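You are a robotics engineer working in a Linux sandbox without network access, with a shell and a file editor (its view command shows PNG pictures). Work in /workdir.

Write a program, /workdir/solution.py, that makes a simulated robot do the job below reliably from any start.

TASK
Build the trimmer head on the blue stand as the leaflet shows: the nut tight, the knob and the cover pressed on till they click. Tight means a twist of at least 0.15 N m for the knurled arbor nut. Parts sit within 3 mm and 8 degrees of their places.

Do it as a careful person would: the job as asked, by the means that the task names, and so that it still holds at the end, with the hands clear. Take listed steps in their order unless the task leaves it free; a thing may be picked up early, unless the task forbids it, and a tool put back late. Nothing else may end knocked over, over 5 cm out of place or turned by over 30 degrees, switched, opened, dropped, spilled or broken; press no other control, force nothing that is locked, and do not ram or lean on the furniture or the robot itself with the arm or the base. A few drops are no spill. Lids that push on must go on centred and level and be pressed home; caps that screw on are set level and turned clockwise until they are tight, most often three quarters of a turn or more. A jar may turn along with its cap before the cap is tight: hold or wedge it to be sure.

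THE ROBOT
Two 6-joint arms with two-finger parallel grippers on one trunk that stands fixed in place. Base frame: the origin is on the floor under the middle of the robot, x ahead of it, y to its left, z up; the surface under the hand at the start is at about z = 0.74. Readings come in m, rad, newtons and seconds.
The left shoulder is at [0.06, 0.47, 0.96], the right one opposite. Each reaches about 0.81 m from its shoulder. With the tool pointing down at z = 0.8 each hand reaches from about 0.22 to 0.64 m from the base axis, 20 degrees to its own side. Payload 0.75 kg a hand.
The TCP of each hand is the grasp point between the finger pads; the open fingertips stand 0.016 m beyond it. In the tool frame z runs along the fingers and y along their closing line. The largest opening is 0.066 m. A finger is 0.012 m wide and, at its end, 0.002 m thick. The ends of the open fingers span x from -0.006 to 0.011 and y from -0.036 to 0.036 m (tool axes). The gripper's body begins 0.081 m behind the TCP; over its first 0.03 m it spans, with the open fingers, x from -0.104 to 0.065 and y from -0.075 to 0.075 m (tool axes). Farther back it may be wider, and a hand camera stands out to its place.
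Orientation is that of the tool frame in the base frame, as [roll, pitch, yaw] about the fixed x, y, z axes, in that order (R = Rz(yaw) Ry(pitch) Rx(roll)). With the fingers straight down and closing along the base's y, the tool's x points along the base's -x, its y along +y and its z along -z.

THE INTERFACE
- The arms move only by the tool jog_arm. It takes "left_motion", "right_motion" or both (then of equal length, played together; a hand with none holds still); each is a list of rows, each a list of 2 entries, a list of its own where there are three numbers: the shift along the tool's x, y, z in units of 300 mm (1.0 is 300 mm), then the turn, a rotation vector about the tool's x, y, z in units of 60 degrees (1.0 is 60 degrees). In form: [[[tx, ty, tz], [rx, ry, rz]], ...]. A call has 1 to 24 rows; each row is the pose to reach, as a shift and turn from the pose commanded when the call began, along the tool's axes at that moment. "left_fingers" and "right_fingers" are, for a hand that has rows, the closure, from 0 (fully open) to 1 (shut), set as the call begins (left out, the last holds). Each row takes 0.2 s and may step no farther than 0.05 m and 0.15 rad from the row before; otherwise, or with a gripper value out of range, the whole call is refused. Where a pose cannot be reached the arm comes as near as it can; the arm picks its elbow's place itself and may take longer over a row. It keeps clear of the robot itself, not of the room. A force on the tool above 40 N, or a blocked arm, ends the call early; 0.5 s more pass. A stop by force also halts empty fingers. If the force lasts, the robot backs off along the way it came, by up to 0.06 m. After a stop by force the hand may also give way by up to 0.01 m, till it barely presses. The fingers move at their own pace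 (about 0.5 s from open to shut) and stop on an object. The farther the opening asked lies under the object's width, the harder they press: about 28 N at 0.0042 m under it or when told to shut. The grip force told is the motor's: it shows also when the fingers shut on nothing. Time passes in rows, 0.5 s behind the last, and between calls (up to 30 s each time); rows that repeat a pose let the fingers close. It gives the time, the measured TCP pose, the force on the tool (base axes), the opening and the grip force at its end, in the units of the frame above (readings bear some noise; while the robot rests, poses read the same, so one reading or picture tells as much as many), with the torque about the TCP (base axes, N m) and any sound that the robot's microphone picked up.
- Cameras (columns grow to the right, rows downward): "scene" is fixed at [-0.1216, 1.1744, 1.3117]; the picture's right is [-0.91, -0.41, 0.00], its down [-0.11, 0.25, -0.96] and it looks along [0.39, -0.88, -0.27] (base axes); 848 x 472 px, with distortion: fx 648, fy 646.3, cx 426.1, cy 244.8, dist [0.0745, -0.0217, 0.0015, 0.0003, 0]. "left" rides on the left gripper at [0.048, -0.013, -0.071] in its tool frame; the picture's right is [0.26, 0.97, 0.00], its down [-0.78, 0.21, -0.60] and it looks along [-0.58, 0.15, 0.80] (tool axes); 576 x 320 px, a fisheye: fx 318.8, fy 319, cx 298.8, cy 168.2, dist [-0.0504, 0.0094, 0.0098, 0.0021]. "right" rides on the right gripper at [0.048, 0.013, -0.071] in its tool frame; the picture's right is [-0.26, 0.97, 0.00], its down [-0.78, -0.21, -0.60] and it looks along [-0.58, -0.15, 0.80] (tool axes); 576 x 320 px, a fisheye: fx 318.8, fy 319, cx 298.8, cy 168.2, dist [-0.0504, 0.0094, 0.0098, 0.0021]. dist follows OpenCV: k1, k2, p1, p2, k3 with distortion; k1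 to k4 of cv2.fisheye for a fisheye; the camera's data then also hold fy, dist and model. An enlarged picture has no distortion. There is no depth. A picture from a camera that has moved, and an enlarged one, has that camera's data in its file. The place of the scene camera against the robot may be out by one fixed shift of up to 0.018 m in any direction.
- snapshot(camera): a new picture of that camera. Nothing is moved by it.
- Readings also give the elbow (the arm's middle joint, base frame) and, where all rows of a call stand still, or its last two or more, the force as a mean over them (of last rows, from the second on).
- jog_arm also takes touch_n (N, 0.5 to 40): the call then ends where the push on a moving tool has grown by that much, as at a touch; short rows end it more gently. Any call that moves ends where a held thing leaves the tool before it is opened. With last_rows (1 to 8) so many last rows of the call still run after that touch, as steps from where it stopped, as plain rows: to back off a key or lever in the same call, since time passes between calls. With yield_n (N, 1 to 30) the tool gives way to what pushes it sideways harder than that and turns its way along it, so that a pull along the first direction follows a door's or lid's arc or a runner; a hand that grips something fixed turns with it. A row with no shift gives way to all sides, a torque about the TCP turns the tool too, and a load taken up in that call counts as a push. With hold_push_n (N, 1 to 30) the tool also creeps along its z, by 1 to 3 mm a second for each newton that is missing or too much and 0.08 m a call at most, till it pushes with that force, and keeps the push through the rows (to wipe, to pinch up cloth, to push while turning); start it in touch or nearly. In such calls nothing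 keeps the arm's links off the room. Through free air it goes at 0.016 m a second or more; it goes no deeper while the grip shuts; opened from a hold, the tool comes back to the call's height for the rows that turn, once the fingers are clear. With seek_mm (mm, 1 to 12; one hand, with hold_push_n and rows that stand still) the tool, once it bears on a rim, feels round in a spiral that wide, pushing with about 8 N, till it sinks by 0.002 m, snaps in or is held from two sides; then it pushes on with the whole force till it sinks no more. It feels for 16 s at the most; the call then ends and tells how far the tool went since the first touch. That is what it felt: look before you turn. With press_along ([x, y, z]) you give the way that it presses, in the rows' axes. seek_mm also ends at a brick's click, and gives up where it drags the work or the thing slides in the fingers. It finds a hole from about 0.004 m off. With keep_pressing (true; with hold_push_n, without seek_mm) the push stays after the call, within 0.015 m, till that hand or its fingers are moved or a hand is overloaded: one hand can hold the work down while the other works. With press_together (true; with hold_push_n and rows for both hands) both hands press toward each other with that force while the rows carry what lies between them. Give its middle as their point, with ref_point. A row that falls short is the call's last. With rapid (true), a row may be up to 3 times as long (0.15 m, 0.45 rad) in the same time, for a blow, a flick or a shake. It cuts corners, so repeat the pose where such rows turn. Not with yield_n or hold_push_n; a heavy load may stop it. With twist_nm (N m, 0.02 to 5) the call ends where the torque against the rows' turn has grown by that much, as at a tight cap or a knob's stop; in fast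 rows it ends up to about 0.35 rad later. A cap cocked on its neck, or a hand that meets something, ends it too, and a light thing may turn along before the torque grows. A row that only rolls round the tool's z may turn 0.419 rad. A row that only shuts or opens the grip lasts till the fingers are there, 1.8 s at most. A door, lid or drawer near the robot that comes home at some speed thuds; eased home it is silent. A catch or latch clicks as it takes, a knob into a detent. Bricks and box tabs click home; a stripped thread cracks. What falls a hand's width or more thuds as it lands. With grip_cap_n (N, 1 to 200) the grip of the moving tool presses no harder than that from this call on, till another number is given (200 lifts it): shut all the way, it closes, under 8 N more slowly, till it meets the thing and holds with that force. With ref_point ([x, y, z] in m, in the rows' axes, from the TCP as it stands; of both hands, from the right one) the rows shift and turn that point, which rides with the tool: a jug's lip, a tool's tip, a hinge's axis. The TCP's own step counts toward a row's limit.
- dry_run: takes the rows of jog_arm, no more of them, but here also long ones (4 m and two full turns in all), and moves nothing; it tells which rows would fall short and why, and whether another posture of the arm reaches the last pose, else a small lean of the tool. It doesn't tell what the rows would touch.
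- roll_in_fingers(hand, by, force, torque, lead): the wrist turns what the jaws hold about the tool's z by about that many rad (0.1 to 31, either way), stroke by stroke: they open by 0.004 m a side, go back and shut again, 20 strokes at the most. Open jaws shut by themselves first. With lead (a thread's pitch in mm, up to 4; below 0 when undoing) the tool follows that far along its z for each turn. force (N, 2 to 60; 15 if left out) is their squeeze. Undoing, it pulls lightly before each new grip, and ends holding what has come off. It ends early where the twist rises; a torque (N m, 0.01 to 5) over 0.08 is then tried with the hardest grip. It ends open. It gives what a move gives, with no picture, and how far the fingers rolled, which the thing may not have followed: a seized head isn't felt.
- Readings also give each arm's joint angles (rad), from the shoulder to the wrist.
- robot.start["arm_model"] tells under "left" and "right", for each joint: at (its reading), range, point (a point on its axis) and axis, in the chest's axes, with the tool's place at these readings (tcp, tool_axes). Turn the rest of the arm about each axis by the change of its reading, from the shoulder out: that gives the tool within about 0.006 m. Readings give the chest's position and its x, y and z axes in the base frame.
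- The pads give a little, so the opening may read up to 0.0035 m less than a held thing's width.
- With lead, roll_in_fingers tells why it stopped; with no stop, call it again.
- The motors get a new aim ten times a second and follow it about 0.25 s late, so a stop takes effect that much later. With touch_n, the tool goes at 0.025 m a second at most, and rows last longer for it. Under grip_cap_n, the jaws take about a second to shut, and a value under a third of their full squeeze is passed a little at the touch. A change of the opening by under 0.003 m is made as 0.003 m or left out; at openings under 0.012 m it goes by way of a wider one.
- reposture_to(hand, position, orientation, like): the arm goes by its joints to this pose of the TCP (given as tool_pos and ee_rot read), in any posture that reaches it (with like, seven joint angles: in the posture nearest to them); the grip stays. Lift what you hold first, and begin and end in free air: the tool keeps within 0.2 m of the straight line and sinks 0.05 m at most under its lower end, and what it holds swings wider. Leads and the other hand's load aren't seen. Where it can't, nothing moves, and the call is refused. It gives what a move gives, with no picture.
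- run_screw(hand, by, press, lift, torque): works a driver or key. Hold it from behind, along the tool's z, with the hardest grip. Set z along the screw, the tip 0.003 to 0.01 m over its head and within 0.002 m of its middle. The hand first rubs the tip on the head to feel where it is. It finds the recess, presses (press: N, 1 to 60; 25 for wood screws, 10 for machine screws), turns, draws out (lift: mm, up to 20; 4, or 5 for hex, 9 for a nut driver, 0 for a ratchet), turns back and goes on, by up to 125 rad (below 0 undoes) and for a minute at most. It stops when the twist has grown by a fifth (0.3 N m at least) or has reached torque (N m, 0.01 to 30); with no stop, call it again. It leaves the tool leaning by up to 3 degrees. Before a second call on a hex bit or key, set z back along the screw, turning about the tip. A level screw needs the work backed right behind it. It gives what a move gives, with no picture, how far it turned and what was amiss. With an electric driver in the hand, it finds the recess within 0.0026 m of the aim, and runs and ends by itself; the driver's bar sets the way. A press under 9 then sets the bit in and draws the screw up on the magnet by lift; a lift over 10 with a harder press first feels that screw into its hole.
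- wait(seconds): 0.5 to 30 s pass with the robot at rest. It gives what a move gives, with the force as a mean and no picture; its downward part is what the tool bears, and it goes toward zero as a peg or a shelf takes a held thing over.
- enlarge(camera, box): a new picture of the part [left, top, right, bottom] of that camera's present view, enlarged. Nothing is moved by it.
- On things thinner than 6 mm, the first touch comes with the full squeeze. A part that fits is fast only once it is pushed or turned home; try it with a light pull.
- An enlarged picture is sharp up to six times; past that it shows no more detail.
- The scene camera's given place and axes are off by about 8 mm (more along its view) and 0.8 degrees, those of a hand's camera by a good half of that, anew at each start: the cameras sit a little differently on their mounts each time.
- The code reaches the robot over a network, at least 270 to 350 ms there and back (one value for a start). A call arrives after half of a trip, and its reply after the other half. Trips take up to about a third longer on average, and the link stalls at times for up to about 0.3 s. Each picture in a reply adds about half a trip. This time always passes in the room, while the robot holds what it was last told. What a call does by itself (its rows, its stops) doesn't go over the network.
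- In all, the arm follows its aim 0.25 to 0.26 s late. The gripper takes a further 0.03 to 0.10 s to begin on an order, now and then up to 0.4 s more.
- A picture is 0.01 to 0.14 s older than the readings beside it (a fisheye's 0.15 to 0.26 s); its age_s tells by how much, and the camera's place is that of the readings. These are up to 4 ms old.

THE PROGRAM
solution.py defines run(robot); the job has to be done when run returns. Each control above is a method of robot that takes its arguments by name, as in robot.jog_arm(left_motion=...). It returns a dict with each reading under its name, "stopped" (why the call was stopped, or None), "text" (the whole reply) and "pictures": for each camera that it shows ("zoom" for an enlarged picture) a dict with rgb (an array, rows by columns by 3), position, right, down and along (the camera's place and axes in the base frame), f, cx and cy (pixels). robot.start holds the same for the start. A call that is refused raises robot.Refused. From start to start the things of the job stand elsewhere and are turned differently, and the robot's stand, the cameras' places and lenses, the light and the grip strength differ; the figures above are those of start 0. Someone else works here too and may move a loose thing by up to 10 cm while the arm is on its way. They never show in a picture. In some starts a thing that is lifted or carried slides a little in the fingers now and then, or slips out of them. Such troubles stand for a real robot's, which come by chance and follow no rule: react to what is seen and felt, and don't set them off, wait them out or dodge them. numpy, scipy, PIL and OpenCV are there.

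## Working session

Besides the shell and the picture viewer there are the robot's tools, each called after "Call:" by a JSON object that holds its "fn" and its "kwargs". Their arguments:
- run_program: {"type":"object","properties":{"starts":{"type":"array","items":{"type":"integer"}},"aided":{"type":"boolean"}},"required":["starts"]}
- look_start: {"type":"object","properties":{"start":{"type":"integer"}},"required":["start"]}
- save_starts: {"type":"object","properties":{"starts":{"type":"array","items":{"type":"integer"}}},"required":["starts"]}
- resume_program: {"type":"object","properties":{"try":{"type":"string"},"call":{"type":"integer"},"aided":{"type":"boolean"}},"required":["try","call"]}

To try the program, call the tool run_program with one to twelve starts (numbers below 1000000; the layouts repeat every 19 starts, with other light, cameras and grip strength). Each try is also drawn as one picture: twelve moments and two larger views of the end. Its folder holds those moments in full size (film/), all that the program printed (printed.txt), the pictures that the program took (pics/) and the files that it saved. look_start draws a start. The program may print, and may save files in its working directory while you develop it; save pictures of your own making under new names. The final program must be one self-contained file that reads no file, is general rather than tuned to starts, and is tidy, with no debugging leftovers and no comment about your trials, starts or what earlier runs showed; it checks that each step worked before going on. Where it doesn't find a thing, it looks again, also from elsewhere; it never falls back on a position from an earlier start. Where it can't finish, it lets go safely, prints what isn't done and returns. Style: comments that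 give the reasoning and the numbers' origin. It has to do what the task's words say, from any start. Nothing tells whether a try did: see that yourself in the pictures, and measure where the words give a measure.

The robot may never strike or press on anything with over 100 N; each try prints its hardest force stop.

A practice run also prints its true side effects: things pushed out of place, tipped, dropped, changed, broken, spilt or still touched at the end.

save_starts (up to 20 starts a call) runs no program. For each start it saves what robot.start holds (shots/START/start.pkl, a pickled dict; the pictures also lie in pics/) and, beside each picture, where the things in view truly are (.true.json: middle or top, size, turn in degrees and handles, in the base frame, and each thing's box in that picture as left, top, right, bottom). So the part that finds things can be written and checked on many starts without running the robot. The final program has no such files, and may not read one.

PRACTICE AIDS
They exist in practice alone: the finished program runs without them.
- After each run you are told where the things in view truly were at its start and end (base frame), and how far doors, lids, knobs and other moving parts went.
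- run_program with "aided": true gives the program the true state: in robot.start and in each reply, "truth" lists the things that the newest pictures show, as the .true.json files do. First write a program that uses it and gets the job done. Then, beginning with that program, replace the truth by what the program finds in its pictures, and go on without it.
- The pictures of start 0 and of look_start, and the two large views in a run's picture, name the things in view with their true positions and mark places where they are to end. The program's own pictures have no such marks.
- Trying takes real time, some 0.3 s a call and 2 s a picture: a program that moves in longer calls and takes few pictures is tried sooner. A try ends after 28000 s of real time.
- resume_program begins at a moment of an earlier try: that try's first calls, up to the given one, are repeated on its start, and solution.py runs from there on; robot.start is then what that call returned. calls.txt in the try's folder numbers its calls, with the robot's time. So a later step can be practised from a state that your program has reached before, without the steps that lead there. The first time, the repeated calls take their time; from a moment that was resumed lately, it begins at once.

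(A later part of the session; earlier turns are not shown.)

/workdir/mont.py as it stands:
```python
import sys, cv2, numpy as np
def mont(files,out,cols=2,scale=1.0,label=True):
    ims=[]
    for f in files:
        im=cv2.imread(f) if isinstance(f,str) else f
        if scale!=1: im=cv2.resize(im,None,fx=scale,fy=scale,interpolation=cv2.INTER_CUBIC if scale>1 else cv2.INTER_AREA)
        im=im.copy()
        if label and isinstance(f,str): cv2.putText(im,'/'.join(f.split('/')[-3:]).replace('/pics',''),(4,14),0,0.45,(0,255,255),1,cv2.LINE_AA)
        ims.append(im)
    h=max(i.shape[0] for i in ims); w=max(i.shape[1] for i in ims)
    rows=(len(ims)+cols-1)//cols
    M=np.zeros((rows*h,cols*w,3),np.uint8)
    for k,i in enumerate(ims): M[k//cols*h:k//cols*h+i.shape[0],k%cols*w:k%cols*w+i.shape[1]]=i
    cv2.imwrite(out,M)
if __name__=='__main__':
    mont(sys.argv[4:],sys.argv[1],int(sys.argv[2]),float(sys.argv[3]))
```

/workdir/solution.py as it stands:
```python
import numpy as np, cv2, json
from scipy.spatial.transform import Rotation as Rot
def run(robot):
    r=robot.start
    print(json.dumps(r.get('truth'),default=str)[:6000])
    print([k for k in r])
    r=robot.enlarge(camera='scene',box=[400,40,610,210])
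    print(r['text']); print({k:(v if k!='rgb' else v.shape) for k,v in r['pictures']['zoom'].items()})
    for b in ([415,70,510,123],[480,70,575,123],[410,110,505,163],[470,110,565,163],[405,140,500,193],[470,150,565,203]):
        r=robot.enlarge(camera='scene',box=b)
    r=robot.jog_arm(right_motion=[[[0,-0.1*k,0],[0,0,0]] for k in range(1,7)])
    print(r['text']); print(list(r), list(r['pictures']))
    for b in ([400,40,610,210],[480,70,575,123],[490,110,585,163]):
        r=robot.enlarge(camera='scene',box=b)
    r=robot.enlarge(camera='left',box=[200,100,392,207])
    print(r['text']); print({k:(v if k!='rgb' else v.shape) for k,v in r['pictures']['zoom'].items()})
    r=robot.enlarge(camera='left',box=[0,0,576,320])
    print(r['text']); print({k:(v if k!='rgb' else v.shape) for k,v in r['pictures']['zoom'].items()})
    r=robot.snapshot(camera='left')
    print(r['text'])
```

Call:
{"fn": "run_program", "kwargs": {"starts": [2], "aided": true}}

```text
start 2: the program ran to its end; ended at 9 s after 14 calls; force stops 0; side effects: none; picture: runs/002_start2/film.png
truly, at the start (base frame, m): arbor stand middle [0.417, -0.171, 0.766], turned -162.0 degrees; head housing middle [0.562, 0.063, 0.77], turned 157.0 degrees; line eyelet middle [0.398, 0.085, 0.75], turned -60.0 degrees; line eyelet middle [0.416, -0.014, 0.759], turned -121.0 degrees; clamp washer middle [0.473, 0.131, 0.758], turned -120.0 degrees; bump spring middle [0.266, -0.328, 0.763], turned 82.0 degrees; wound line spool middle [0.366, -0.342, 0.774], turned -85.0 degrees; knurled arbor nut middle [0.394, 0.035, 0.757], turned 112.0 degrees; bump knob middle [0.304, -0.258, 0.76], turned -134.0 degrees; head cover middle [0.26, -0.467, 0.759], turned 79.0 degrees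; housing board middle [0.492, 0.05, 0.748], turned -120.0 degrees; spool board middle [0.259, -0.347, 0.744], turned -120.0 degrees; trimmer head leaflet middle [0.612, -0.287, 0.873], turned -118.0 degrees
truly, at the end (base frame, m): arbor stand middle [0.417, -0.171, 0.766], turned -162.0 degrees; head housing middle [0.562, 0.063, 0.77], turned 157.0 degrees; line eyelet middle [0.398, 0.085, 0.75], turned -60.0 degrees; line eyelet middle [0.416, -0.014, 0.759], turned -121.0 degrees; clamp washer middle [0.473, 0.131, 0.758], turned -120.0 degrees; bump spring middle [0.266, -0.328, 0.763], turned 82.0 degrees; wound line spool middle [0.366, -0.342, 0.774], turned -85.0 degrees; knurled arbor nut middle [0.394, 0.035, 0.757], turned 112.0 degrees; bump knob middle [0.304, -0.258, 0.76], turned -134.0 degrees; head cover middle [0.26, -0.467, 0.759], turned 79.0 degrees; housing board middle [0.492, 0.05, 0.748], turned -120.0 degrees; green work t-shirt middle [0.361, -0.735, 0.8], its own corners (two of the hem, then the upper outer ends) [[0.433, -0.679, 0.747], [0.398, -0.705, 0.746], [0.36, -0.648, 0.763], [0.378, -0.651, 0.746]], the middle of its top edge [0.345, -0.747, 0.841], 10% lying open; spool board middle [0.259, -0.347, 0.744], turned -120.0 degrees; small laundry basket middle [0.354, -0.738, 0.785], turned -120.0 degrees; trimmer head leaflet middle [0.612, -0.287, 0.873], turned -118.0 degrees
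left_gripper_width', 'left_finger_force', 'left_joint angles', 'left_elbow', 'right_tool_pos', 'right_ee_rot', 'right_contact_force', 'right_moment', 'right_gripper_width', 'right_finger_force', 'right_joint angles', 'right_elbow', 'chest position', 'chest axes', 'head pan, tilt', 'truth', 'pictures', 'arm_model']
2.86 times; it has an f, cx and cy of its own
{'position': array([-0.1227, -0.0128,  1.469 ]), 'right': array([-0.1498, -0.9887,  0.    ]), 'down': array([-0.8305,  0.1259, -0.5426]), 'along': array([ 0.5364, -0.0813, -0.84  ]), 'f': 927.4, 'cx': 204.0, 'cy': 573.4, 'age_s': 0.038, 'rgb': (475, 848, 3)}
time_s: 5.5
left_tool_pos: [0.3509, 0.0232, 0.9806]
left_ee_rot: [3.115, -0.017, 3.134]
left_contact_force: [-4.7, 7.5, -2.6]
left_moment: [-0.13, -0.03, -0.01]
left_gripper_width: 0.0659
left_finger_force: 0.0
left_joint angles: [0.993, 0.71, 0.0, 0.754, 0.0, 1.709, 0.986]
left_elbow: [0.191, 0.268, 1.1478]
right_tool_pos: [0.324, -0.5058, 1.0674]
right_ee_rot: [-3.14, -0.017, -3.142]
right_contact_force: [-2.7, 0.9, -3.1]
right_moment: [0.05, -0.1, -0.09]
right_gripper_width: 0.0659
right_finger_force: 0.0
right_joint angles: [-0.131, -0.295, 0.0, 1.857, -0.005, 1.597, -0.131]
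right_elbow: [0.03, -0.466, 1.2641]
right joints allow a turn about the tool's z of: [3.142, -2.793]
chest position: [-0.0, 0.0, 0.9599]
chest axes: [[1.0, 0.0, 0.0], [0.0, 1.0, 0.0], [0.0, 0.0, 1.0]]
head pan, tilt: [-0.15, 0.997]
['stopped', 'text', 'time_s', 'left_tool_pos', 'left_ee_rot', 'left_contact_force', 'left_moment', 'left_gripper_width', 'left_finger_force', 'left_joint angles', 'left_elbow', 'right_tool_pos', 'right_ee_rot', 'right_contact_force', 'right_moment', 'right_gripper_width', 'right_finger_force', 'right_joint angles', 'right_elbow', "right joints allow a turn about the tool's z of", 'chest position', 'chest axes', 'head pan, tilt', 'truth', 'pictures'] []
2.84 times; it has an f, cx and cy of its own
{'position': array([0.3027, 0.0095, 1.0526]), 'right': array([-0.2479,  0.9683,  0.029 ]), 'down': array([0.7878, 0.1841, 0.5876]), 'along': array([ 0.5637,  0.1685, -0.8086]), 'f': 906.0, 'cx': 296.9, 'cy': 332.7, 'age_s': 0.218, 'rgb': (576, 576, 3)}
0.56 times; it has an f, cx and cy of its own
{'position': array([0.3027, 0.0095, 1.0526]), 'right': array([-0.2479,  0.9683,  0.029 ]), 'down': array([0.7878, 0.1841, 0.5876]), 'along': array([ 0.5637,  0.1685, -0.8086]), 'f': 179.8, 'cx': 310.1, 'cy': 299.0, 'age_s': 0.225, 'rgb': (576, 576, 3)}
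taken
```

```bash
cd /workdir; ls runs/002_start2 runs/002_start2/pics; cat runs/002_start2/calls.txt; head -c 1500 runs/002_start2/printed.txt; python3 mont.py v/a.png 2 1 runs/002_start2/pics/00[1-7]*zoom.png
```

```text
runs/002_start2:
calls.txt
film
film.png
pics
printed.txt
solution.py

runs/002_start2/pics:
000_left.json
000_left.png
000_right.json
000_right.png
000_scene.json
000_scene.png
001_zoom.json
001_zoom.png
002_zoom.json
002_zoom.png
003_zoom.json
003_zoom.png
004_zoom.json
004_zoom.png
005_zoom.json
005_zoom.png
006_zoom.json
006_zoom.png
007_zoom.json
007_zoom.png
010_zoom.json
010_zoom.png
011_zoom.json
011_zoom.png
012_zoom.json
012_zoom.png
013_zoom.json
013_zoom.png
014_zoom.json
014_zoom.png
015_left.json
015_left.png
1 0.2 s enlarge
2 0.7 s enlarge
3 1.2 s enlarge
4 1.7 s enlarge
5 2.2 s enlarge
6 2.7 s enlarge
7 3.3 s enlarge
8 5.5 s jog_arm
9 5.9 s enlarge
10 6.5 s enlarge
11 7.0 s enlarge
12 7.5 s enlarge
13 8.0 s enlarge
14 8.5 s snapshot
[{"name": "arbor stand", "centre": [0.417, -0.171, 0.766], "size": [0.132, 0.129, 0.052], "yaw": -162.0, "tilt": 0, "foot_top_z": [0.74, 0.791]}, {"name": "head housing", "centre": [0.562, 0.063, 0.77], "size": [0.095, 0.096, 0.042], "yaw": 157.0, "tilt": 0, "foot_top_z": [0.749, 0.791]}, {"name": "line eyelet", "centre": [0.398, 0.085, 0.75], "size": [0.01, 0.018, 0.02], "yaw": -60.0, "tilt": 0, "foot_top_z": [0.74, 0.76]}, {"name": "line eyelet", "centre": [0.416, -0.014, 0.759], "size": [0.01, 0.018, 0.02], "yaw": -121.0, "tilt": 0, "foot_top_z": [0.749, 0.769]}, {"name": "clamp washer", "centre": [0.473, 0.131, 0.758], "size": [0.032, 0.032, 0.003], "yaw": -120.0, "tilt": 0, "foot_top_z": [0.757, 0.76]}, {"name": "bump spring", "centre": [0.266, -0.328, 0.763], "size": [0.027, 0.027, 0.028], "yaw": 82.0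, "tilt": 0, "foot_top_z": [0.749, 0.777]}, {"name": "wound line spool", "centre": [0.366, -0.342, 0.774], "size": [0.076, 0.076, 0.05], "yaw": -85.0, "tilt": 0, "foot_top_z": [0.749, 0.799]}, {"name": "knurled arbor nut", "centre": [0.394, 0.035, 0.757], "size": [0.02, 0.02, 0.016], "yaw": 112.0, "tilt": 0, "foot_top_z": [0.749, 0.765]}, {"name": "bump knob", "centre": [0.304, -0.258, 0.76], "size": [0.04, 0.04, 0.022], "yaw": -134.0, "tilt": 0, "foot_top_z": [0.749, 0.771]}, {"name": "head cover", "centre": [0.26, -0.467, 0.759], "size": [0.098, 0.098, 0.024], "yaw": 79.0, "tilt": 10, "foot_top_z": [0.738, 0.78]}, {"name": "housing board", "centre": [0.492, 0.05, 0.748], 
```

View /workdir/v/a.png

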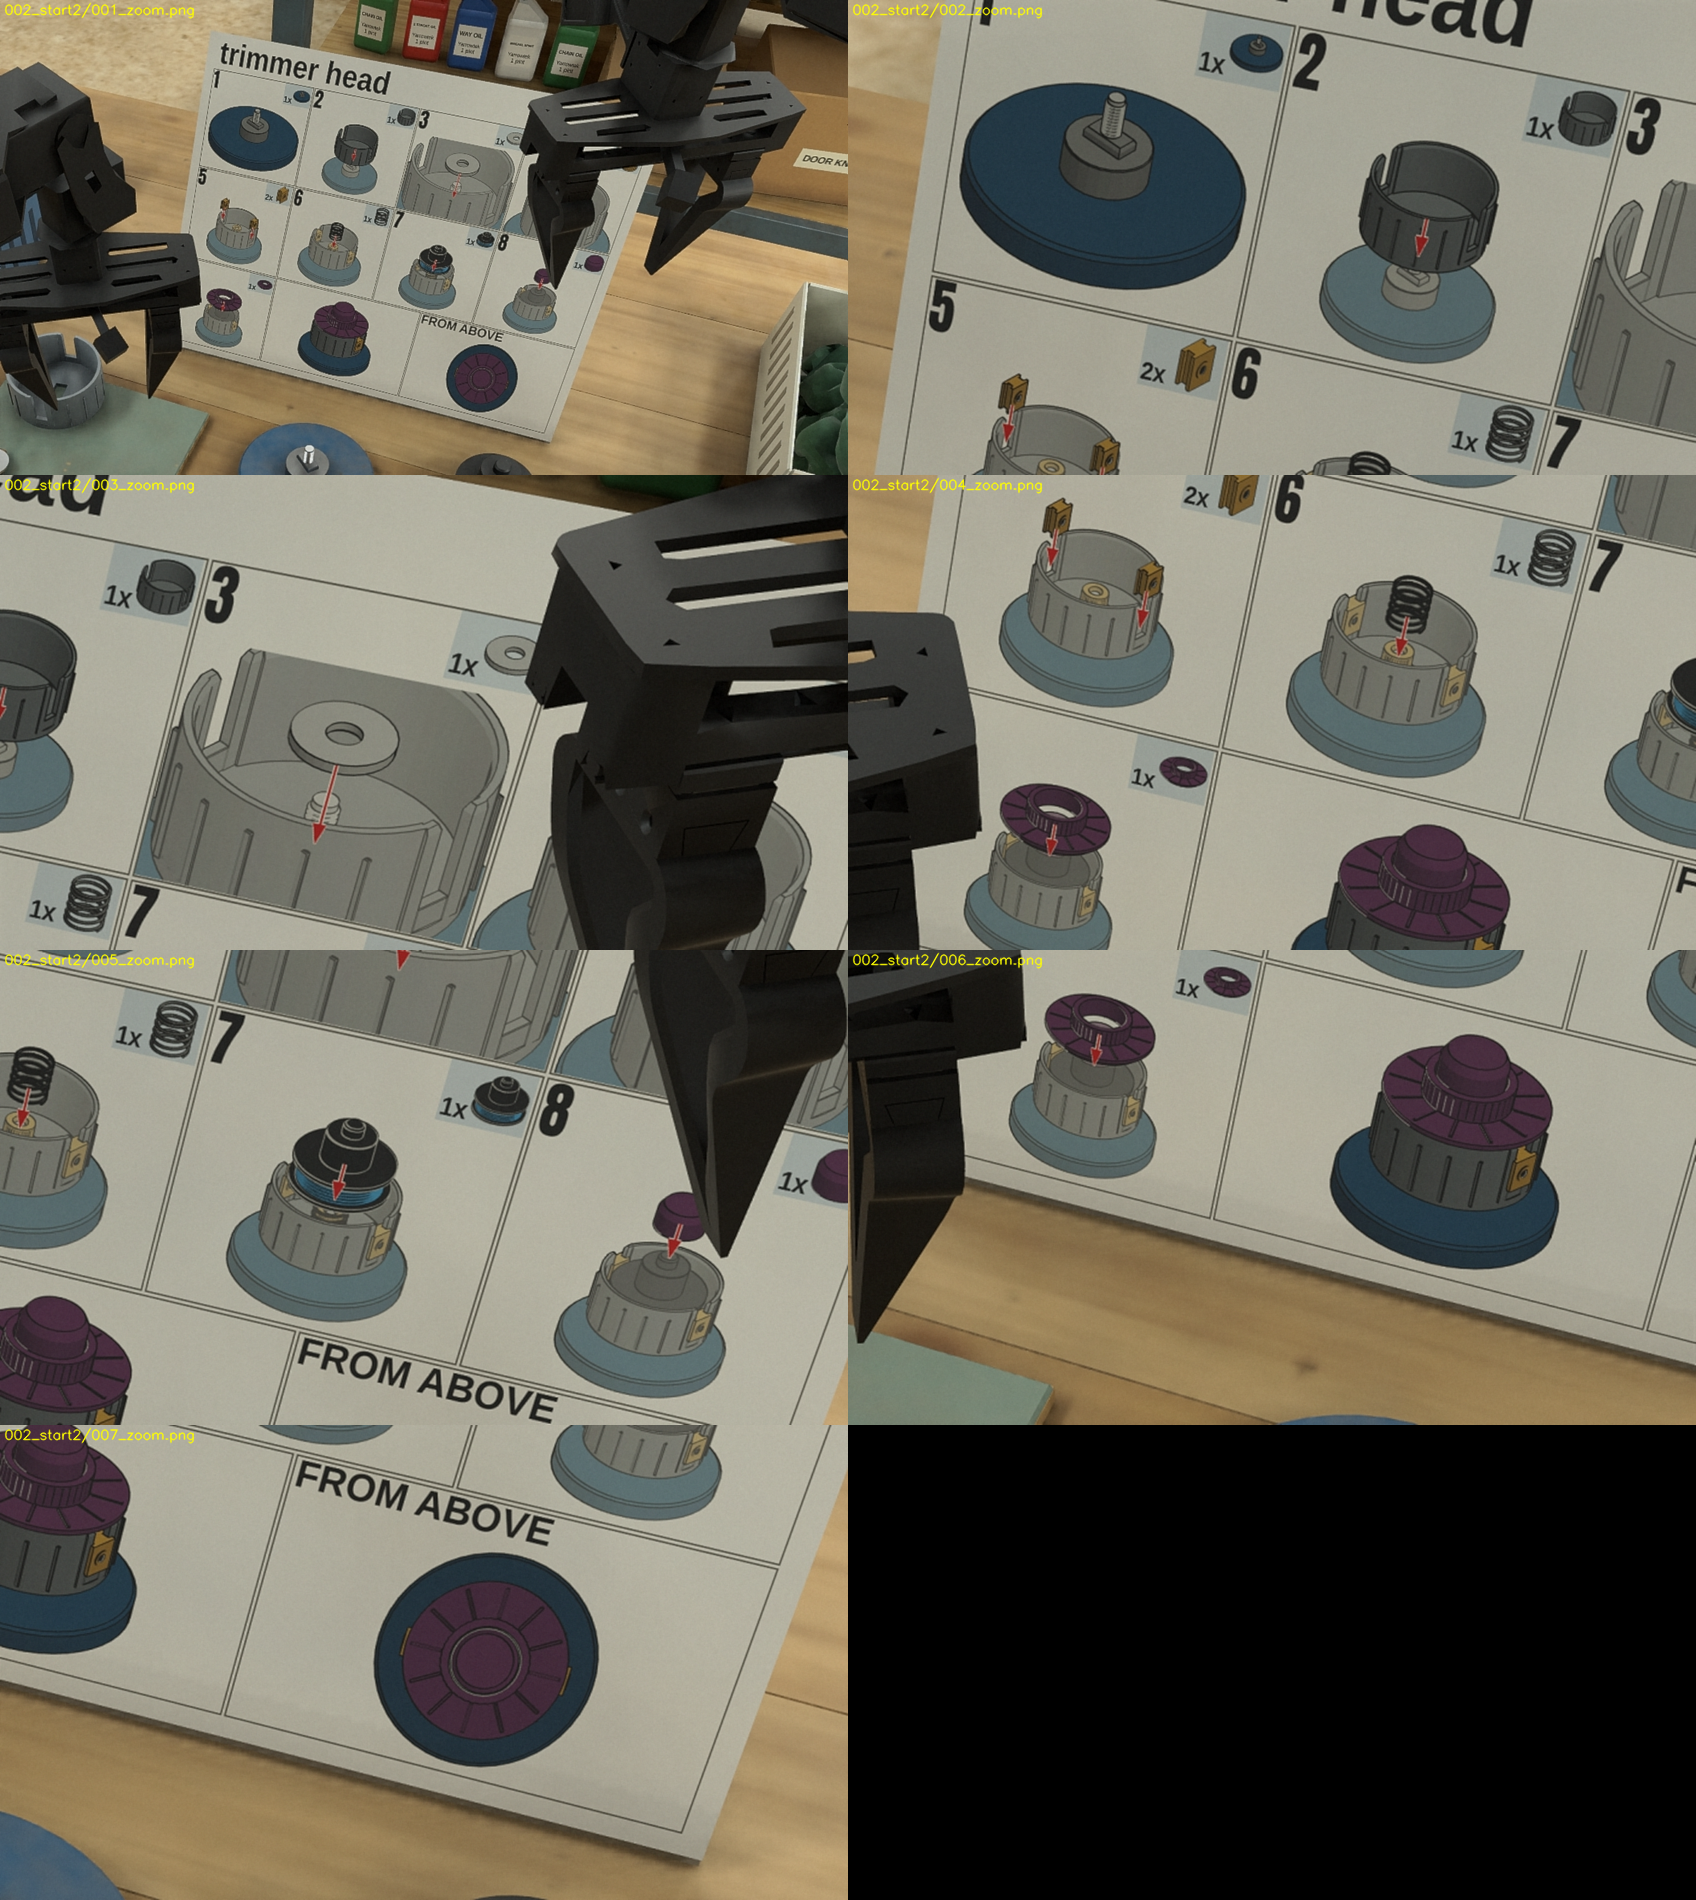

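```bash
cd /workdir; python3 mont.py v/a.png 2 1 runs/002_start2/pics/01[0134]*zoom.png
```

```text
(no output)
```

View /workdir/v/a.png

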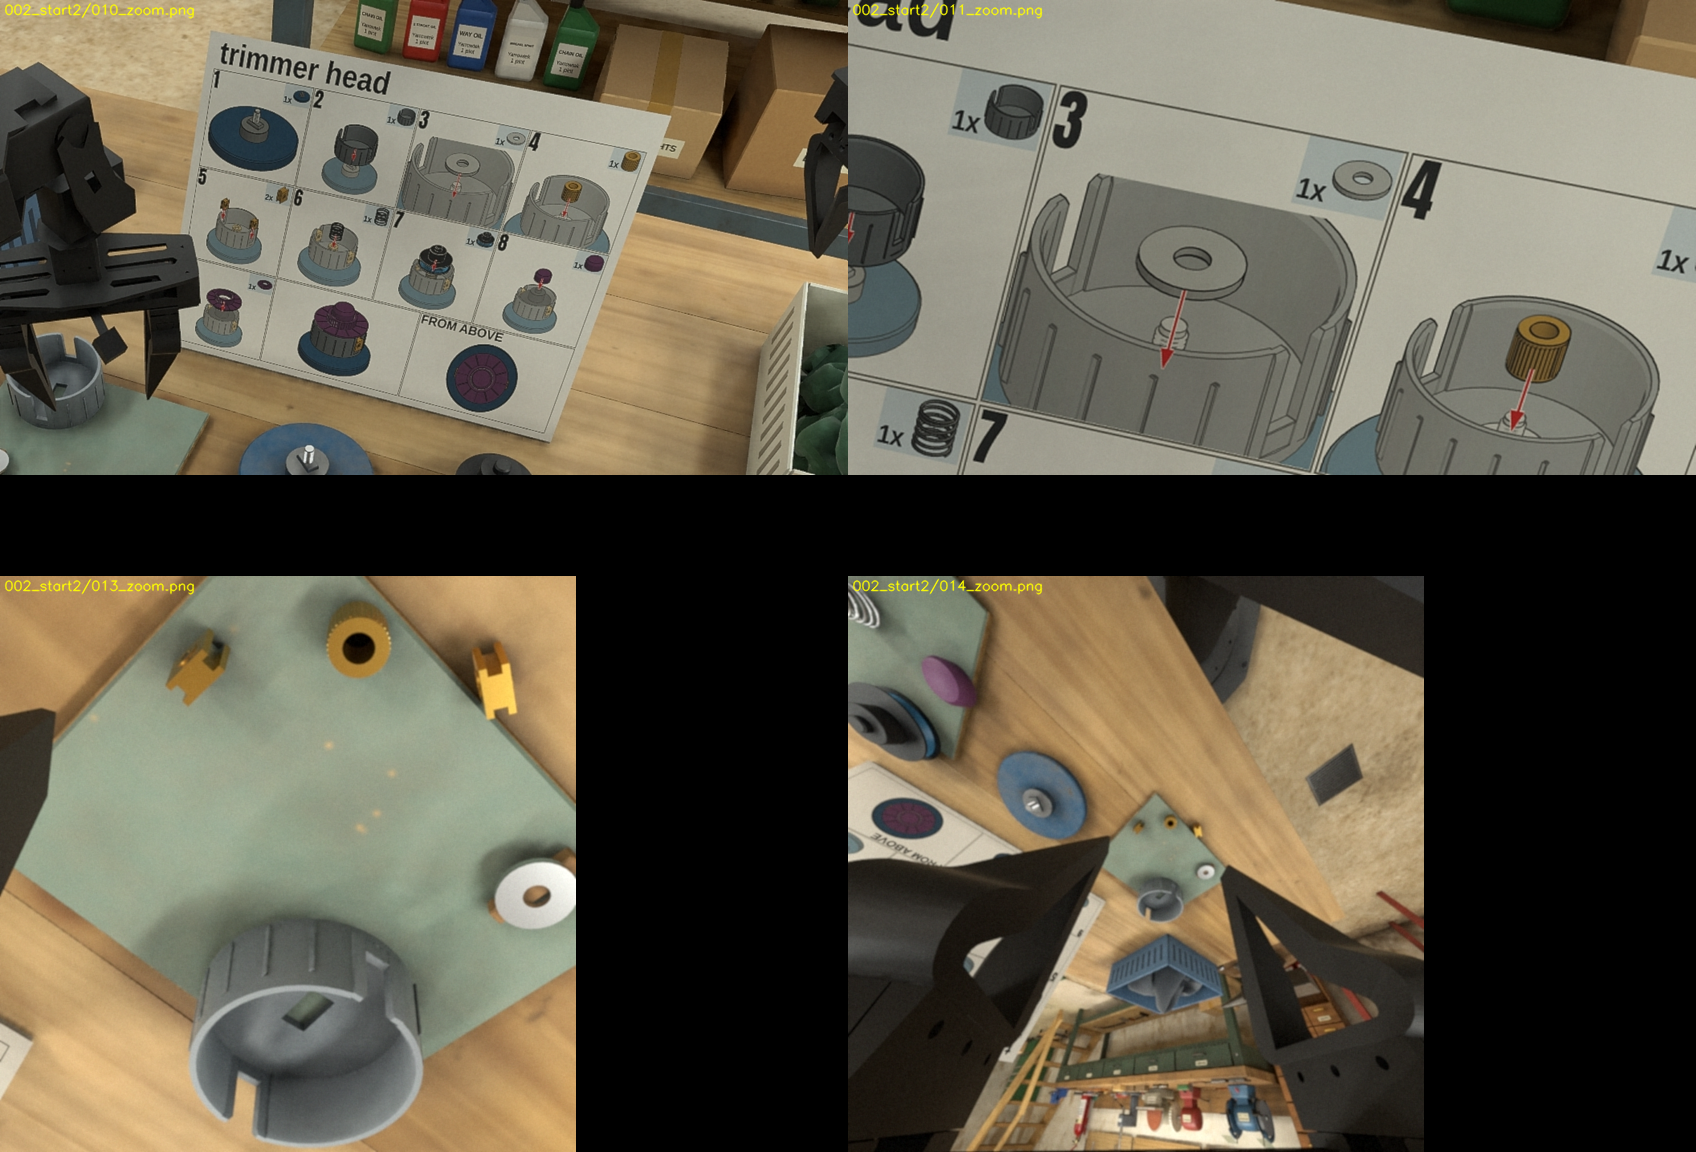

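```bash
cd /workdir; cat > truth.py <<'E'
import json
def truth(s):
    t={}
    for c in ['scene','left','right']:
        for th in json.load(open(f'/workdir/shots/{s%19}/pics/000_{c}.true.json'))['things']:
            if 'size' in th: t[(th['name'],tuple(th['centre']))]=th
    return list(t.values())
E
python3 - <<'E'
from truth import truth
import numpy as np
for s in range(19):
    o=''
    T=truth(s)
    for n in ['stand','housing','washer','nut','eyelet','spring','spool','knob','cover']:
        for th in T:
            if th['name'].split()[-1]==n:
                c=th['centre']; L=np.hypot(c[0]-.06,c[1]-.47); R=np.hypot(c[0]-.06,c[1]+.47)
                if n in('stand',): o+=f' {n[:3]} L{L*100:.0f} R{R*100:.0f} |'
                elif n in('housing','washer','nut','eyelet'): o+=f' {n[:3]} {L*100:.0f}/{R*100:.0f}'+('*' if th['tilt'] else ' ')
                else: o+=f' {n[:3]} {R*100:.0f}'+('*' if th['tilt'] else ' ')
    print('%2d'%s,o)
import pickle
for s in (0,2,9):
    d=pickle.load(open(f'shots/{s}/start.pkl','rb'))
    for h in ('left','right'):
        m=d['arm_model'][h]; P=np.array(m['point']); 
        print(np.linalg.norm(P[3]-P[1]),np.linalg.norm(P[5]-P[3]),np.linalg.norm(np.array(m['tcp'])-P[5]),P[1])
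for s in range(19):
    d=pickle.load(open(f'shots/{s}/start.pkl','rb'))
    p=d['pictures']; print(s,p['scene']['rgb'].shape,p['scene']['f'],p['left']['rgb'].shape,p['left']['f'],p['left']['model'],p['right']['f'],d.get('head pan, tilt'), end=' ')
    from scipy.spatial.transform import Rotation as Rot
    for h in ('left','right'):
        R=Rot.from_euler('xyz',d[h+'_ee_rot']).as_matrix()
        print(np.round(R.T@(p[h]['position']-d[h+'_tool_pos']),3),np.round(R.T@p[h]['along'],2),end=' ')
    print()
E
```

```text
 0  sta L58 R63 | hou 50/88  was 39/90  nut 49/75  eye 35/76* eye 53/55  spr 43  spo 49  kno 43* cov 40 
 1  sta L65 R65 | hou 55/75  was 37/85  nut 51/63  eye 38/72* eye 50/70  spr 33  spo 57* kno 47  cov 43 
 2  sta L73 R47 | hou 65/73  was 53/73  nut 55/61  eye 51/65  eye 60/58  spr 25  spo 33  kno 32  cov 20*
 3  sta L66 R60 | hou 54/84  was 39/80  nut 53/69  eye 59/75  eye 48/68  spr 43  spo 60  kno 41  cov 50 
 4  sta L64 R72 | hou 56/98* was 41/89  nut 49/77  eye 40/93  eye 59/62  spr 43  spo 65* kno 54* cov 53*
 5  sta L65 R73 | hou 47/95* was 34/86  nut 47/72  eye 56/85* eye 52/68  spr 59  spo 64  kno 51  cov 62 
 6  sta L66 R53 | hou 48/81  was 39/75  nut 55/63  eye 42/70  eye 46/63  spr 37  spo 38  kno 21  cov 36*
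 7  sta L65 R63 | hou 47/90* was 35/80  nut 58/58  eye 39/75  eye 51/73  spr 48* spo 57  kno 46  cov 49 
 8  sta L65 R62 | hou 58/91  was 48/86  nut 53/79  eye 64/82  eye 60/71  spr 47  spo 56  kno 36* cov 43*
 9  sta L69 R43 | hou 59/76  was 48/70  nut 56/64  eye 70/63* eye 58/53  spr 22  spo 36  kno 19  cov 32 
10  sta L52 R62 | hou 48/98* was 37/89  nut 40/78  eye 53/89  eye 43/83  spr 42  spo 53  kno 33* cov 45 
11  sta L58 R52 | hou 41/83  was 34/75  nut 47/71  eye 59/67* eye 43/66  spr 34  spo 45  kno 28  cov 41 
12  sta L79 R50 | hou 64/70  was 52/70  nut 68/55  eye 76/63* eye 60/53  spr 20  spo 39  kno 25  cov 35*
13  sta L59 R65 | hou 54/82* was 35/85  nut 45/78  eye 40/94  eye 41/73  spr 50  spo 58  kno 36* cov 49 
14  sta L65 R69 | hou 74/93* was 60/95  nut 56/82  eye 58/92  eye 61/84  spr 53  spo 57  kno 35  cov 41 
15  sta L52 R58 | hou 43/90  was 30/88  nut 43/66  eye 50/79  eye 42/72  spr 47  spo 57  kno 33  cov 45 
16  sta L69 R53 | hou 54/74  was 43/76  nut 58/50  eye 46/69  eye 53/62  spr 26  spo 46  kno 36  cov 39 
17  sta L68 R55 | hou 55/74* was 38/74  nut 52/64  eye 40/69  eye 54/53  spr 22* spo 43  kno 38* cov 28*
18  sta L58 R56 | hou 44/87  was 31/81  nut 42/68  eye 49/78  eye 48/68  spr 51  spo 61  kno 43  cov 53 
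0.30584631761719805 0.29998149942954816 0.1997485669535579 [0.06 0.47 0.  ]
0.30586985794615335 0.2999348929351168 0.19974751562910617 [ 0.06 -0.47  0.  ]
0.30581276951755954 0.3000145496471796 0.19976033139740235 [0.06 0.47 0.  ]
0.3058277292856225 0.2999221899093163 0.1997417082133824 [ 0.06 -0.47  0.  ]
0.30586706262688695 0.2999729987848906 0.1997673396729305 [0.06 0.47 0.  ]
0.30586691550411266 0.2999536797573918 0.19975096996009806 [ 0.06 -0.47  0.  ]
0 (472, 848, 3) 648.0 (320, 576, 3) 318.8 fisheye 318.8 None [ 0.049 -0.012 -0.071] [-0.58  0.15  0.8 ] [ 0.046  0.012 -0.071] [-0.58 -0.15  0.8 ] 
1 (472, 848, 3) 382.3 (320, 576, 3) 318.8 fisheye 318.8 [-0.077, 0.92] [ 0.049 -0.012 -0.071] [-0.58  0.15  0.8 ] [ 0.047  0.012 -0.072] [-0.58 -0.15  0.8 ] 
2 (472, 848, 3) 324.6 (320, 576, 3) 318.8 fisheye 318.8 [-0.15, 0.997] [ 0.049 -0.012 -0.071] [-0.58  0.15  0.8 ] [ 0.047  0.012 -0.072] [-0.58 -0.15  0.8 ] 
3 (472, 848, 3) 648.0 (320, 576, 3) 318.8 fisheye 318.8 None [ 0.049 -0.012 -0.072] [-0.58  0.15  0.8 ] [ 0.047  0.012 -0.072] [-0.58 -0.15  0.8 ] 
4 (472, 848, 3) 311.5 (320, 576, 3) 318.8 fisheye 318.8 [-0.112, 0.826] [ 0.05  -0.012 -0.071] [-0.58  0.15  0.8 ] [ 0.047  0.012 -0.072] [-0.58 -0.15  0.8 ] 
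5 (472, 848, 3) 299.1 (320, 576, 3) 318.8 fisheye 318.8 [-0.075, 0.902] [ 0.049 -0.012 -0.072] [-0.58  0.15  0.8 ] [ 0.047  0.012 -0.072] [-0.58 -0.15  0.8 ] 
6 (472, 848, 3) 319.6 (320, 576, 3) 318.8 fisheye 318.8 [-0.372, 0.955] [ 0.049 -0.012 -0.071] [-0.58  0.15  0.8 ] [ 0.047  0.012 -0.071] [-0.58 -0.15  0.8 ] 
7 (472, 848, 3) 502.4 (320, 576, 3) 318.8 fisheye 318.8 None [ 0.049 -0.012 -0.072] [-0.58  0.15  0.8 ] [ 0.047  0.012 -0.072] [-0.58 -0.15  0.8 ] 
8 (472, 848, 3) 426.8 (320, 576, 3) 318.8 fisheye 318.8 None [ 0.05  -0.012 -0.071] [-0.58  0.15  0.8 ] [ 0.047  0.012 -0.072] [-0.58 -0.15  0.8 ] 
9 (472, 848, 3) 648.0 (320, 576, 3) 318.8 fisheye 318.8 None [ 0.049 -0.012 -0.071] [-0.58  0.15  0.8 ] [ 0.046  0.012 -0.072] [-0.58 -0.15  0.8 ] 
10 (472, 848, 3) 580.1 (320, 576, 3) 318.8 fisheye 318.8 None [ 0.049 -0.012 -0.072] [-0.58  0.15  0.8 ] [ 0.047  0.012 -0.072] [-0.58 -0.15  0.8 ] 
11 (472, 848, 3) 353.4 (320, 576, 3) 318.8 fisheye 318.8 [-0.155, 0.848] [ 0.049 -0.012 -0.071] [-0.58  0.15  0.8 ] [ 0.047  0.012 -0.072] [-0.58 -0.15  0.8 ] 
12 (472, 848, 3) 582.5 (320, 576, 3) 318.8 fisheye 318.8 None [ 0.049 -0.012 -0.072] [-0.58  0.15  0.8 ] [ 0.047  0.012 -0.072] [-0.58 -0.15  0.8 ] 
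13 (472, 848, 3) 284.1 (320, 576, 3) 318.8 fisheye 318.8 [0.035, 1.031] [ 0.049 -0.012 -0.072] [-0.58  0.15  0.8 ] [ 0.047  0.012 -0.072] [-0.58 -0.15  0.8 ] 
14 (472, 848, 3) 591.1 (320, 576, 3) 318.8 fisheye 318.8 None [ 0.049 -0.012 -0.072] [-0.58  0.15  0.8 ] [ 0.047  0.012 -0.072] [-0.58 -0.15  0.8 ] 
15 (472, 848, 3) 601.3 (320, 576, 3) 318.8 fisheye 318.8 None [ 0.049 -0.012 -0.071] [-0.58  0.15  0.8 ] [ 0.047  0.012 -0.072] [-0.58 -0.15  0.8 ] 
16 (472, 848, 3) 284.7 (320, 576, 3) 318.8 fisheye 318.8 [0.152, 0.876] [ 0.049 -0.012 -0.072] [-0.58  0.15  0.8 ] [ 0.047  0.012 -0.072] [-0.58 -0.15  0.8 ] 
17 (472, 848, 3) 648.0 (320, 576, 3) 318.8 fisheye 318.8 None [ 0.05  -0.012 -0.071] [-0.58  0.16  0.8 ] [ 0.047  0.013 -0.072] [-0.58 -0.15  0.8 ] 
18 (472, 848, 3) 361.5 (320, 576, 3) 318.8 fisheye 318.8 [0.157, 0.883] [ 0.049 -0.012 -0.072] [-0.58  0.15  0.8 ] [ 0.047  0.012 -0.072] [-0.58 -0.15  0.8 ] 
```

```bash
mkdir -p /workdir/dev; cd /workdir; cat > dev/base0.py <<'E'
import numpy as np, cv2, json, pickle, time
from scipy.spatial.transform import Rotation as Rot
np.set_printoptions(precision=4,suppress=True,linewidth=160)
SH={'left':np.array([.06,.47,.96]),'right':np.array([.06,-.47,.96])}
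def rv(v): return Rot.from_rotvec(v).as_matrix()
def logR(R): return Rot.from_matrix(R).as_rotvec()
def down(yaw,tilt=0,az=0):
    # camera looks toward heading yaw; fingers lean toward azimuth az
    R=rv([0,0,yaw])@np.diag([-1.,1,-1])
    return rv(np.array([np.sin(az),-np.cos(az),0])*tilt)@R
class Arm:
    def __init__(s,robot,name):
        s.robot,s.n=robot,name; s.take(robot.start); s.cp,s.cR=s.p.copy(),s.R.copy()
    def take(s,r):
        s.r=r; s.p=np.array(r[s.n+'_tool_pos']); s.R=Rot.from_euler('xyz',r[s.n+'_ee_rot']).as_matrix()
        s.q=np.array(r[s.n+'_joint angles']); s.F=np.array(r[s.n+'_contact_force']); s.M=np.array(r[s.n+'_moment']); s.w=r[s.n+'_gripper_width']; s.g=r[s.n+'_finger_force']
    def jog(s,dp,dr=(0,0,0),step=.03,astep=.14,hold=0,fingers=None,**kw):
        dp=np.array(dp,float); dr=np.array(dr,float)
        n=max(1,int(np.ceil(max(np.linalg.norm(dp)/step,np.linalg.norm(dr)/astep))))
        if n+hold>24:
            s.jog(dp/2,dr/2,step,astep,0,fingers,**kw); return s.jog(dp/2,dr/2,step,astep,hold,fingers,**kw)
        rows=[[list(s.cR.T@dp*k/n/.3),list(s.cR.T@dr*k/n/(np.pi/3))] for k in range(1,n+1)]
        rows+=[rows[-1]]*hold
        a={s.n+'_motion':rows}
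        if fingers is not None: a[s.n+'_fingers']=fingers
        r=s.robot.jog_arm(**a,**kw); s.take(r)
        s.cp=s.cp+dp; s.cR=rv(dr)@s.cR
        if r['stopped']: print('STOP',r['stopped'])
        return r
    def go(s,p,R=None,it=2,**kw):
        if R is None: R=s.R
        for i in range(it):
            s.jog(np.array(p)-s.p,logR(R@s.R.T),**kw)
    def az(s,p): return np.arctan2(p[1]-SH[s.n][1],p[0]-SH[s.n][0])
    def zoom(s,c,half):
        r=s.robot.enlarge(camera=s.n,box=[int(c[0]-half),int(c[1]-half),int(c[0]+half),int(c[1]+half)])
        return r
def fish(pic,P):
    d=np.array(P)-pic['position']; x,y,z=d@pic['right'],d@pic['down'],d@pic['along']
    r=np.hypot(x,y); th=np.arctan2(r,z); k=pic['dist']; t=th*(1+k[0]*th**2+k[1]*th**4+k[2]*th**6+k[3]*th**8)
    return np.array([pic['cx']+pic['f']*t*x/r,pic['cy']+pic['fy']*t*y/r])
def T(robot,n,i=0): return [t for t in robot.start['truth'] if t['name'].endswith(n)][i]
E
cat dev/base0.py - > solution.py <<'E'
def run(robot):
    L,Rr=Arm(robot,'left'),Arm(robot,'right')
    log=[]
    def shots(A,name,half,dists=(0.13,),tilts=(0,),i=0):
        c=np.array(T(robot,name,i)['centre'])
        az=A.az(c)
        for tl,d in zip(tilts,dists):
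            R=down(az,np.radians(tl),az)
            cam=np.array([.048,-.013 if A.n=='left' else .013,-.071]); al=np.array([-.58,.15 if A.n=='left' else -.15,.8])
            al=rv([0,.22,0])@al
            p=c-R@(cam+al*d)
            A.go(p,R)
            pic=robot.snapshot(camera=A.n)['pictures'][A.n]
            u=fish(pic,c)
            r=A.zoom(u,half)
            print(name,tl,p,A.p,u,r['text'])
    Rr.go([.25,-.35,1.0],down(0.6))
    shots(L,'stand',120,(.2,.2),(0,30))
    shots(L,'stand',48,(.17,.17),(0,30))
    shots(L,'housing',100,(.2,.2,.2),(-20,0,30))
    shots(L,'washer',48,(.16,.16),(0,30))
    shots(L,'nut',48,(.15,.15),(-20,30))
    shots(L,'eyelet',48,(.15,.15,.15),(-20,0,30),0)
    shots(L,'eyelet',48,(.15,.15,.15),(-20,0,30),1)
    L.go([.25,.35,1.0],down(-0.6))
    shots(Rr,'spring',48,(.16,.16),(-20,30))
    shots(Rr,'knob',60,(.16,.16),(-20,30))
    shots(Rr,'spool',80,(.2,.2),(-20,30))
    shots(Rr,'cover',100,(.2,.2),(-20,30))
E
```

```text
(no output)
```

Call:
{"fn": "run_program", "kwargs": {"starts": [15], "aided": true}}

```text
start 15: the program crashed; ended at 8 s after 6 calls; force stops 0; side effects: none; picture: runs/003_start15/film.png
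truly, at the start (base frame, m): arbor stand middle [0.344, 0.032, 0.766], turned -180.0 degrees; head housing middle [0.466, 0.337, 0.77], turned 32.0 degrees; line eyelet middle [0.479, 0.2, 0.759], turned -170.0 degrees; line eyelet middle [0.366, 0.178, 0.75], turned -73.0 degrees; clamp washer middle [0.343, 0.358, 0.758], turned -90.0 degrees; bump spring middle [0.314, -0.071, 0.763], turned -177.0 degrees; wound line spool middle [0.484, -0.083, 0.774], turned 59.0 degrees; knurled arbor nut middle [0.331, 0.135, 0.748], turned 81.0 degrees; bump knob middle [0.311, -0.263, 0.76], turned -92.0 degrees; head cover middle [0.431, -0.215, 0.761], turned -90.0 degrees; housing board middle [0.401, 0.298, 0.748], turned -90.0 degrees; spool board middle [0.397, -0.162, 0.744], turned -90.0 degrees; trimmer head leaflet middle [0.702, 0.078, 0.873], turned -82.0 degrees
truly, at the end (base frame, m): arbor stand middle [0.344, 0.032, 0.766], turned -180.0 degrees; head housing middle [0.466, 0.337, 0.77], turned 32.0 degrees; line eyelet middle [0.479, 0.2, 0.759], turned -170.0 degrees; line eyelet middle [0.366, 0.178, 0.75], turned -73.0 degrees; clamp washer middle [0.343, 0.358, 0.758], turned -90.0 degrees; bump spring middle [0.314, -0.071, 0.763], turned -177.0 degrees; wound line spool middle [0.484, -0.083, 0.774], turned 59.0 degrees; knurled arbor nut middle [0.331, 0.135, 0.748], turned 81.0 degrees; bump knob middle [0.311, -0.263, 0.76], turned -92.0 degrees; head cover middle [0.431, -0.215, 0.761], turned -90.0 degrees; spool board middle [0.397, -0.162, 0.744], turned -90.0 degrees; housing board middle [0.401, 0.298, 0.748], turned -90.0 degrees; trimmer head leaflet middle [0.702, 0.078, 0.873], turned -82.0 degrees
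Traceback (most recent call last):
  File "solution.py", line 60, in run
    shots(L,'stand',120,(.2,.2),(0,30))
    ~~~~~^^^^^^^^^^^^^^^^^^^^^^^^^^^^^^
  File "solution.py", line 57, in shots
    r=A.zoom(u,half)
  File "solution.py", line 36, in zoom
    r=s.robot.enlarge(camera=s.n,box=[int(c[0]-half),int(c[1]-half),int(c[0]+half),int(c[1]+half)])
Refused: -20 is not a number from 0 to 320
```

```bash
cd /workdir; python3 - <<'E'
s=open('dev/base0.py').read()
old=s[s.index('    def zoom'):s.index('def fish')]
new='''    def zoom(s,c,half):
        x=int(np.clip(c[0],half,576-half)); y=int(np.clip(c[1],10,310)); hy=min(half,y,320-y)
        return s.robot.enlarge(camera=s.n,box=[x-half,y-hy,x+half,y+hy])
'''
t=open('solution.py').read().replace(old,new)
open('dev/base0.py','w').write(s.replace(old,new)); open('solution.py','w').write(t)
E
```

```text
(no output)
```

Call:
{"fn": "run_program", "kwargs": {"starts": [15], "aided": true}}

```text
start 15: the program ran to its end; ended at 112 s after 104 calls; force stops 0; side effects: none; picture: runs/004_start15/film.png
truly, at the start (base frame, m): arbor stand middle [0.344, 0.032, 0.766], turned -180.0 degrees; head housing middle [0.466, 0.337, 0.77], turned 32.0 degrees; line eyelet middle [0.479, 0.2, 0.759], turned -170.0 degrees; line eyelet middle [0.366, 0.178, 0.75], turned -73.0 degrees; clamp washer middle [0.343, 0.358, 0.758], turned -90.0 degrees; bump spring middle [0.314, -0.071, 0.763], turned -177.0 degrees; wound line spool middle [0.484, -0.083, 0.774], turned 59.0 degrees; knurled arbor nut middle [0.331, 0.135, 0.748], turned 81.0 degrees; bump knob middle [0.311, -0.263, 0.76], turned -92.0 degrees; head cover middle [0.431, -0.215, 0.761], turned -90.0 degrees; housing board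 middle [0.401, 0.298, 0.748], turned -90.0 degrees; spool board middle [0.397, -0.162, 0.744], turned -90.0 degrees; trimmer head leaflet middle [0.702, 0.078, 0.873], turned -82.0 degrees
truly, at the end (base frame, m): arbor stand middle [0.344, 0.032, 0.766], turned -180.0 degrees; head housing middle [0.466, 0.337, 0.77], turned 32.0 degrees; line eyelet middle [0.479, 0.2, 0.759], turned -170.0 degrees; line eyelet middle [0.366, 0.178, 0.75], turned -73.0 degrees; clamp washer middle [0.343, 0.358, 0.758], turned -90.0 degrees; bump spring middle [0.314, -0.071, 0.763], turned -177.0 degrees; wound line spool middle [0.484, -0.083, 0.774], turned 59.0 degrees; knurled arbor nut middle [0.331, 0.135, 0.748], turned 81.0 degrees; bump knob middle [0.311, -0.263, 0.76], turned -92.0 degrees; head cover middle [0.431, -0.215, 0.761], turned -90.0 degrees; spool board middle [0.397, -0.162, 0.744], turned -90.0 degrees; small laundry basket middle [0.675, -0.455, 0.785], turned -90.0 degrees; green work t-shirt middle [0.679, -0.448, 0.8], its own corners (two of the hem, then the upper outer ends) [[0.714, -0.364, 0.747], [0.696, -0.404, 0.746], [0.635, -0.373, 0.763], [0.651, -0.367, 0.746]], the middle of its top edge [0.671, -0.466, 0.841], 10% lying open
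 of its own
housing 0 [0.4319 0.3303 0.8805] [0.4316 0.3301 0.88  ] [311.9377 103.0329] 2.46 times; it has an f, cx and cy of its own
housing 30 [0.3833 0.3462 0.8505] [0.3816 0.3448 0.8508] [314.305  103.9607] 2.46 times; it has an f, cx and cy of its own
washer 0 [0.3253 0.3532 0.8322] [0.3252 0.353  0.832 ] [310.7756 105.2153] 5.59 times; it has an f, cx and cy of its own
washer 30 [0.2927 0.3661 0.8149] [0.2994 0.3615 0.8174] [316.496  103.1192] 5.55 times; it has an f, cx and cy of its own
nut -20 [0.3313 0.1195 0.8128] [0.3335 0.1177 0.8119] [312.0747  97.717 ] 5.50 times; it has an f, cx and cy of its own
nut 30 [0.2973 0.1615 0.799 ] [0.2942 0.157  0.8043] [325.6133  95.826 ] 5.44 times; it has an f, cx and cy of its own
eyelet -20 [0.4841 0.1854 0.8238] [0.2947 0.1583 0.8041] [494.5269 202.3601] 3.44 times; it has an f, cx and cy of its own
eyelet 0 [0.4648 0.1978 0.8241] [0.3304 0.2599 0.9406] [326.0969 209.7929] 5.70 times; it has an f, cx and cy of its own
eyelet 30 [0.4387 0.2147 0.81  ] [0.381  0.0638 1.2642] [711.1277  89.3503] 2.52 times; it has an f, cx and cy of its own
eyelet -20 [0.3683 0.1627 0.8148] [ 0.1176 -0.1703  1.2733] [607.0297 341.0927] 2.50 times; it has an f, cx and cy of its own
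eyelet 0 [0.3517 0.1785 0.8151] [ 0.0386 -0.1544  1.2797] [548.2057 348.8106] 2.50 times; it has an f, cx and cy of its own
eyelet 30 [0.3292 0.2    0.801 ] [ 0.0243 -0.1311  1.2996] [547.3249 332.4034] 2.50 times; it has an f, cx and cy of its own
spring -20 [ 0.311  -0.0553  0.8377] [ 0.3138 -0.0538  0.8341] [285.2455  93.9075] 5.46 times; it has an f, cx and cy of its own
spring 30 [ 0.278  -0.1071  0.8199] [ 0.2761 -0.1075  0.8204] [282.2598 100.1847] 5.52 times; it has an f, cx and cy of its own
knob -20 [ 0.313  -0.2471  0.8347] [ 0.3125 -0.2462  0.8336] [283.9526  98.951 ] 4.35 times; it has an f, cx and cy of its own
knob 30 [ 0.2656 -0.2862  0.8169] [ 0.2719 -0.2816  0.8172] [283.136   98.3245] 4.35 times; it has an f, cx and cy of its own
spool -20 [ 0.4794 -0.0642  0.8882] [ 0.4628 -0.0947  0.8499] [308.5173 146.5106] 3.36 times; it has an f, cx and cy of its own
spool 30 [ 0.4124 -0.1254  0.8545] [ 0.4086 -0.1232  0.8548] [278.4406 100.7479] 3.18 times; it has an f, cx and cy of its own
cover -20 [ 0.429  -0.1957  0.8752] [ 0.4303 -0.1984  0.8765] [288.5949 100.4707] 2.45 times; it has an f, cx and cy of its own
cover 30 [ 0.3542 -0.2471  0.8415] [ 0.3509 -0.2442  0.8402] [277.6041 103.0017] 2.45 times; it has an f, cx and cy of its own
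```

```bash
cd /workdir; ls runs/004_start15/pics/*zoom.png | tr '\n' ' ' | sed 's#runs/004_start15/pics/##g'; head -12 runs/004_start15/printed.txt; F=($(ls runs/004_start15/pics/*zoom.png)); python3 mont.py v/a.png 3 1 ${F[@]:0:9};  python3 mont.py v/b.png 3 1 ${F[@]:9:2} ${F[@]:17:7}
```

```text
007_zoom.png 011_zoom.png 016_zoom.png 021_zoom.png 026_zoom.png 030_zoom.png 035_zoom.png 039_zoom.png 044_zoom.png 049_zoom.png 054_zoom.png 058_zoom.png 063_zoom.png 068_zoom.png 073_zoom.png 077_zoom.png 082_zoom.png 089_zoom.png 094_zoom.png 098_zoom.png 103_zoom.png 108_zoom.png 113_zoom.png 117_zoom.png 122_zoom.png stand 0 [0.3133 0.0482 0.8765] [0.314  0.0475 0.8768] [311.6962 100.5372] 2.00 times; it has an f, cx and cy of its own
stand 30 [0.2854 0.0911 0.8465] [0.283  0.0893 0.8472] [317.4329 101.4884] 1.99 times; it has an f, cx and cy of its own
stand 0 [0.3234 0.0408 0.8492] [0.3232 0.04   0.8501] [313.024  102.4991] 5.55 times; it has an f, cx and cy of its own
stand 30 [0.3021 0.0736 0.8288] [0.3041 0.0759 0.829 ] [305.0629 102.0051] 5.58 times; it has an f, cx and cy of its own
housing -20 [0.4696 0.3179 0.8842] [0.4695 0.3187 0.8847] [310.6388 103.7471] 2.46 times; it has an f, cx and cy of its own
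housing 0 [0.4319 0.3303 0.8805] [0.4316 0.3301 0.88  ] [311.9377 103.0329] 2.46 times; it has an f, cx and cy of its own
housing 30 [0.3833 0.3462 0.8505] [0.3816 0.3448 0.8508] [314.305  103.9607] 2.46 times; it has an f, cx and cy of its own
washer 0 [0.3253 0.3532 0.8322] [0.3252 0.353  0.832 ] [310.7756 105.2153] 5.59 times; it has an f, cx and cy of its own
washer 30 [0.2927 0.3661 0.8149] [0.2994 0.3615 0.8174] [316.496  103.1192] 5.55 times; it has an f, cx and cy of its own
nut -20 [0.3313 0.1195 0.8128] [0.3335 0.1177 0.8119] [312.0747  97.717 ] 5.50 times; it has an f, cx and cy of its own
nut 30 [0.2973 0.1615 0.799 ] [0.2942 0.157  0.8043] [325.6133  95.826 ] 5.44 times; it has an f, cx and cy of its own
eyelet -20 [0.4841 0.1854 0.8238] [0.2947 0.1583 0.8041] [494.5269 202.3601] 3.44 times; it has an f, cx and cy of its own
```

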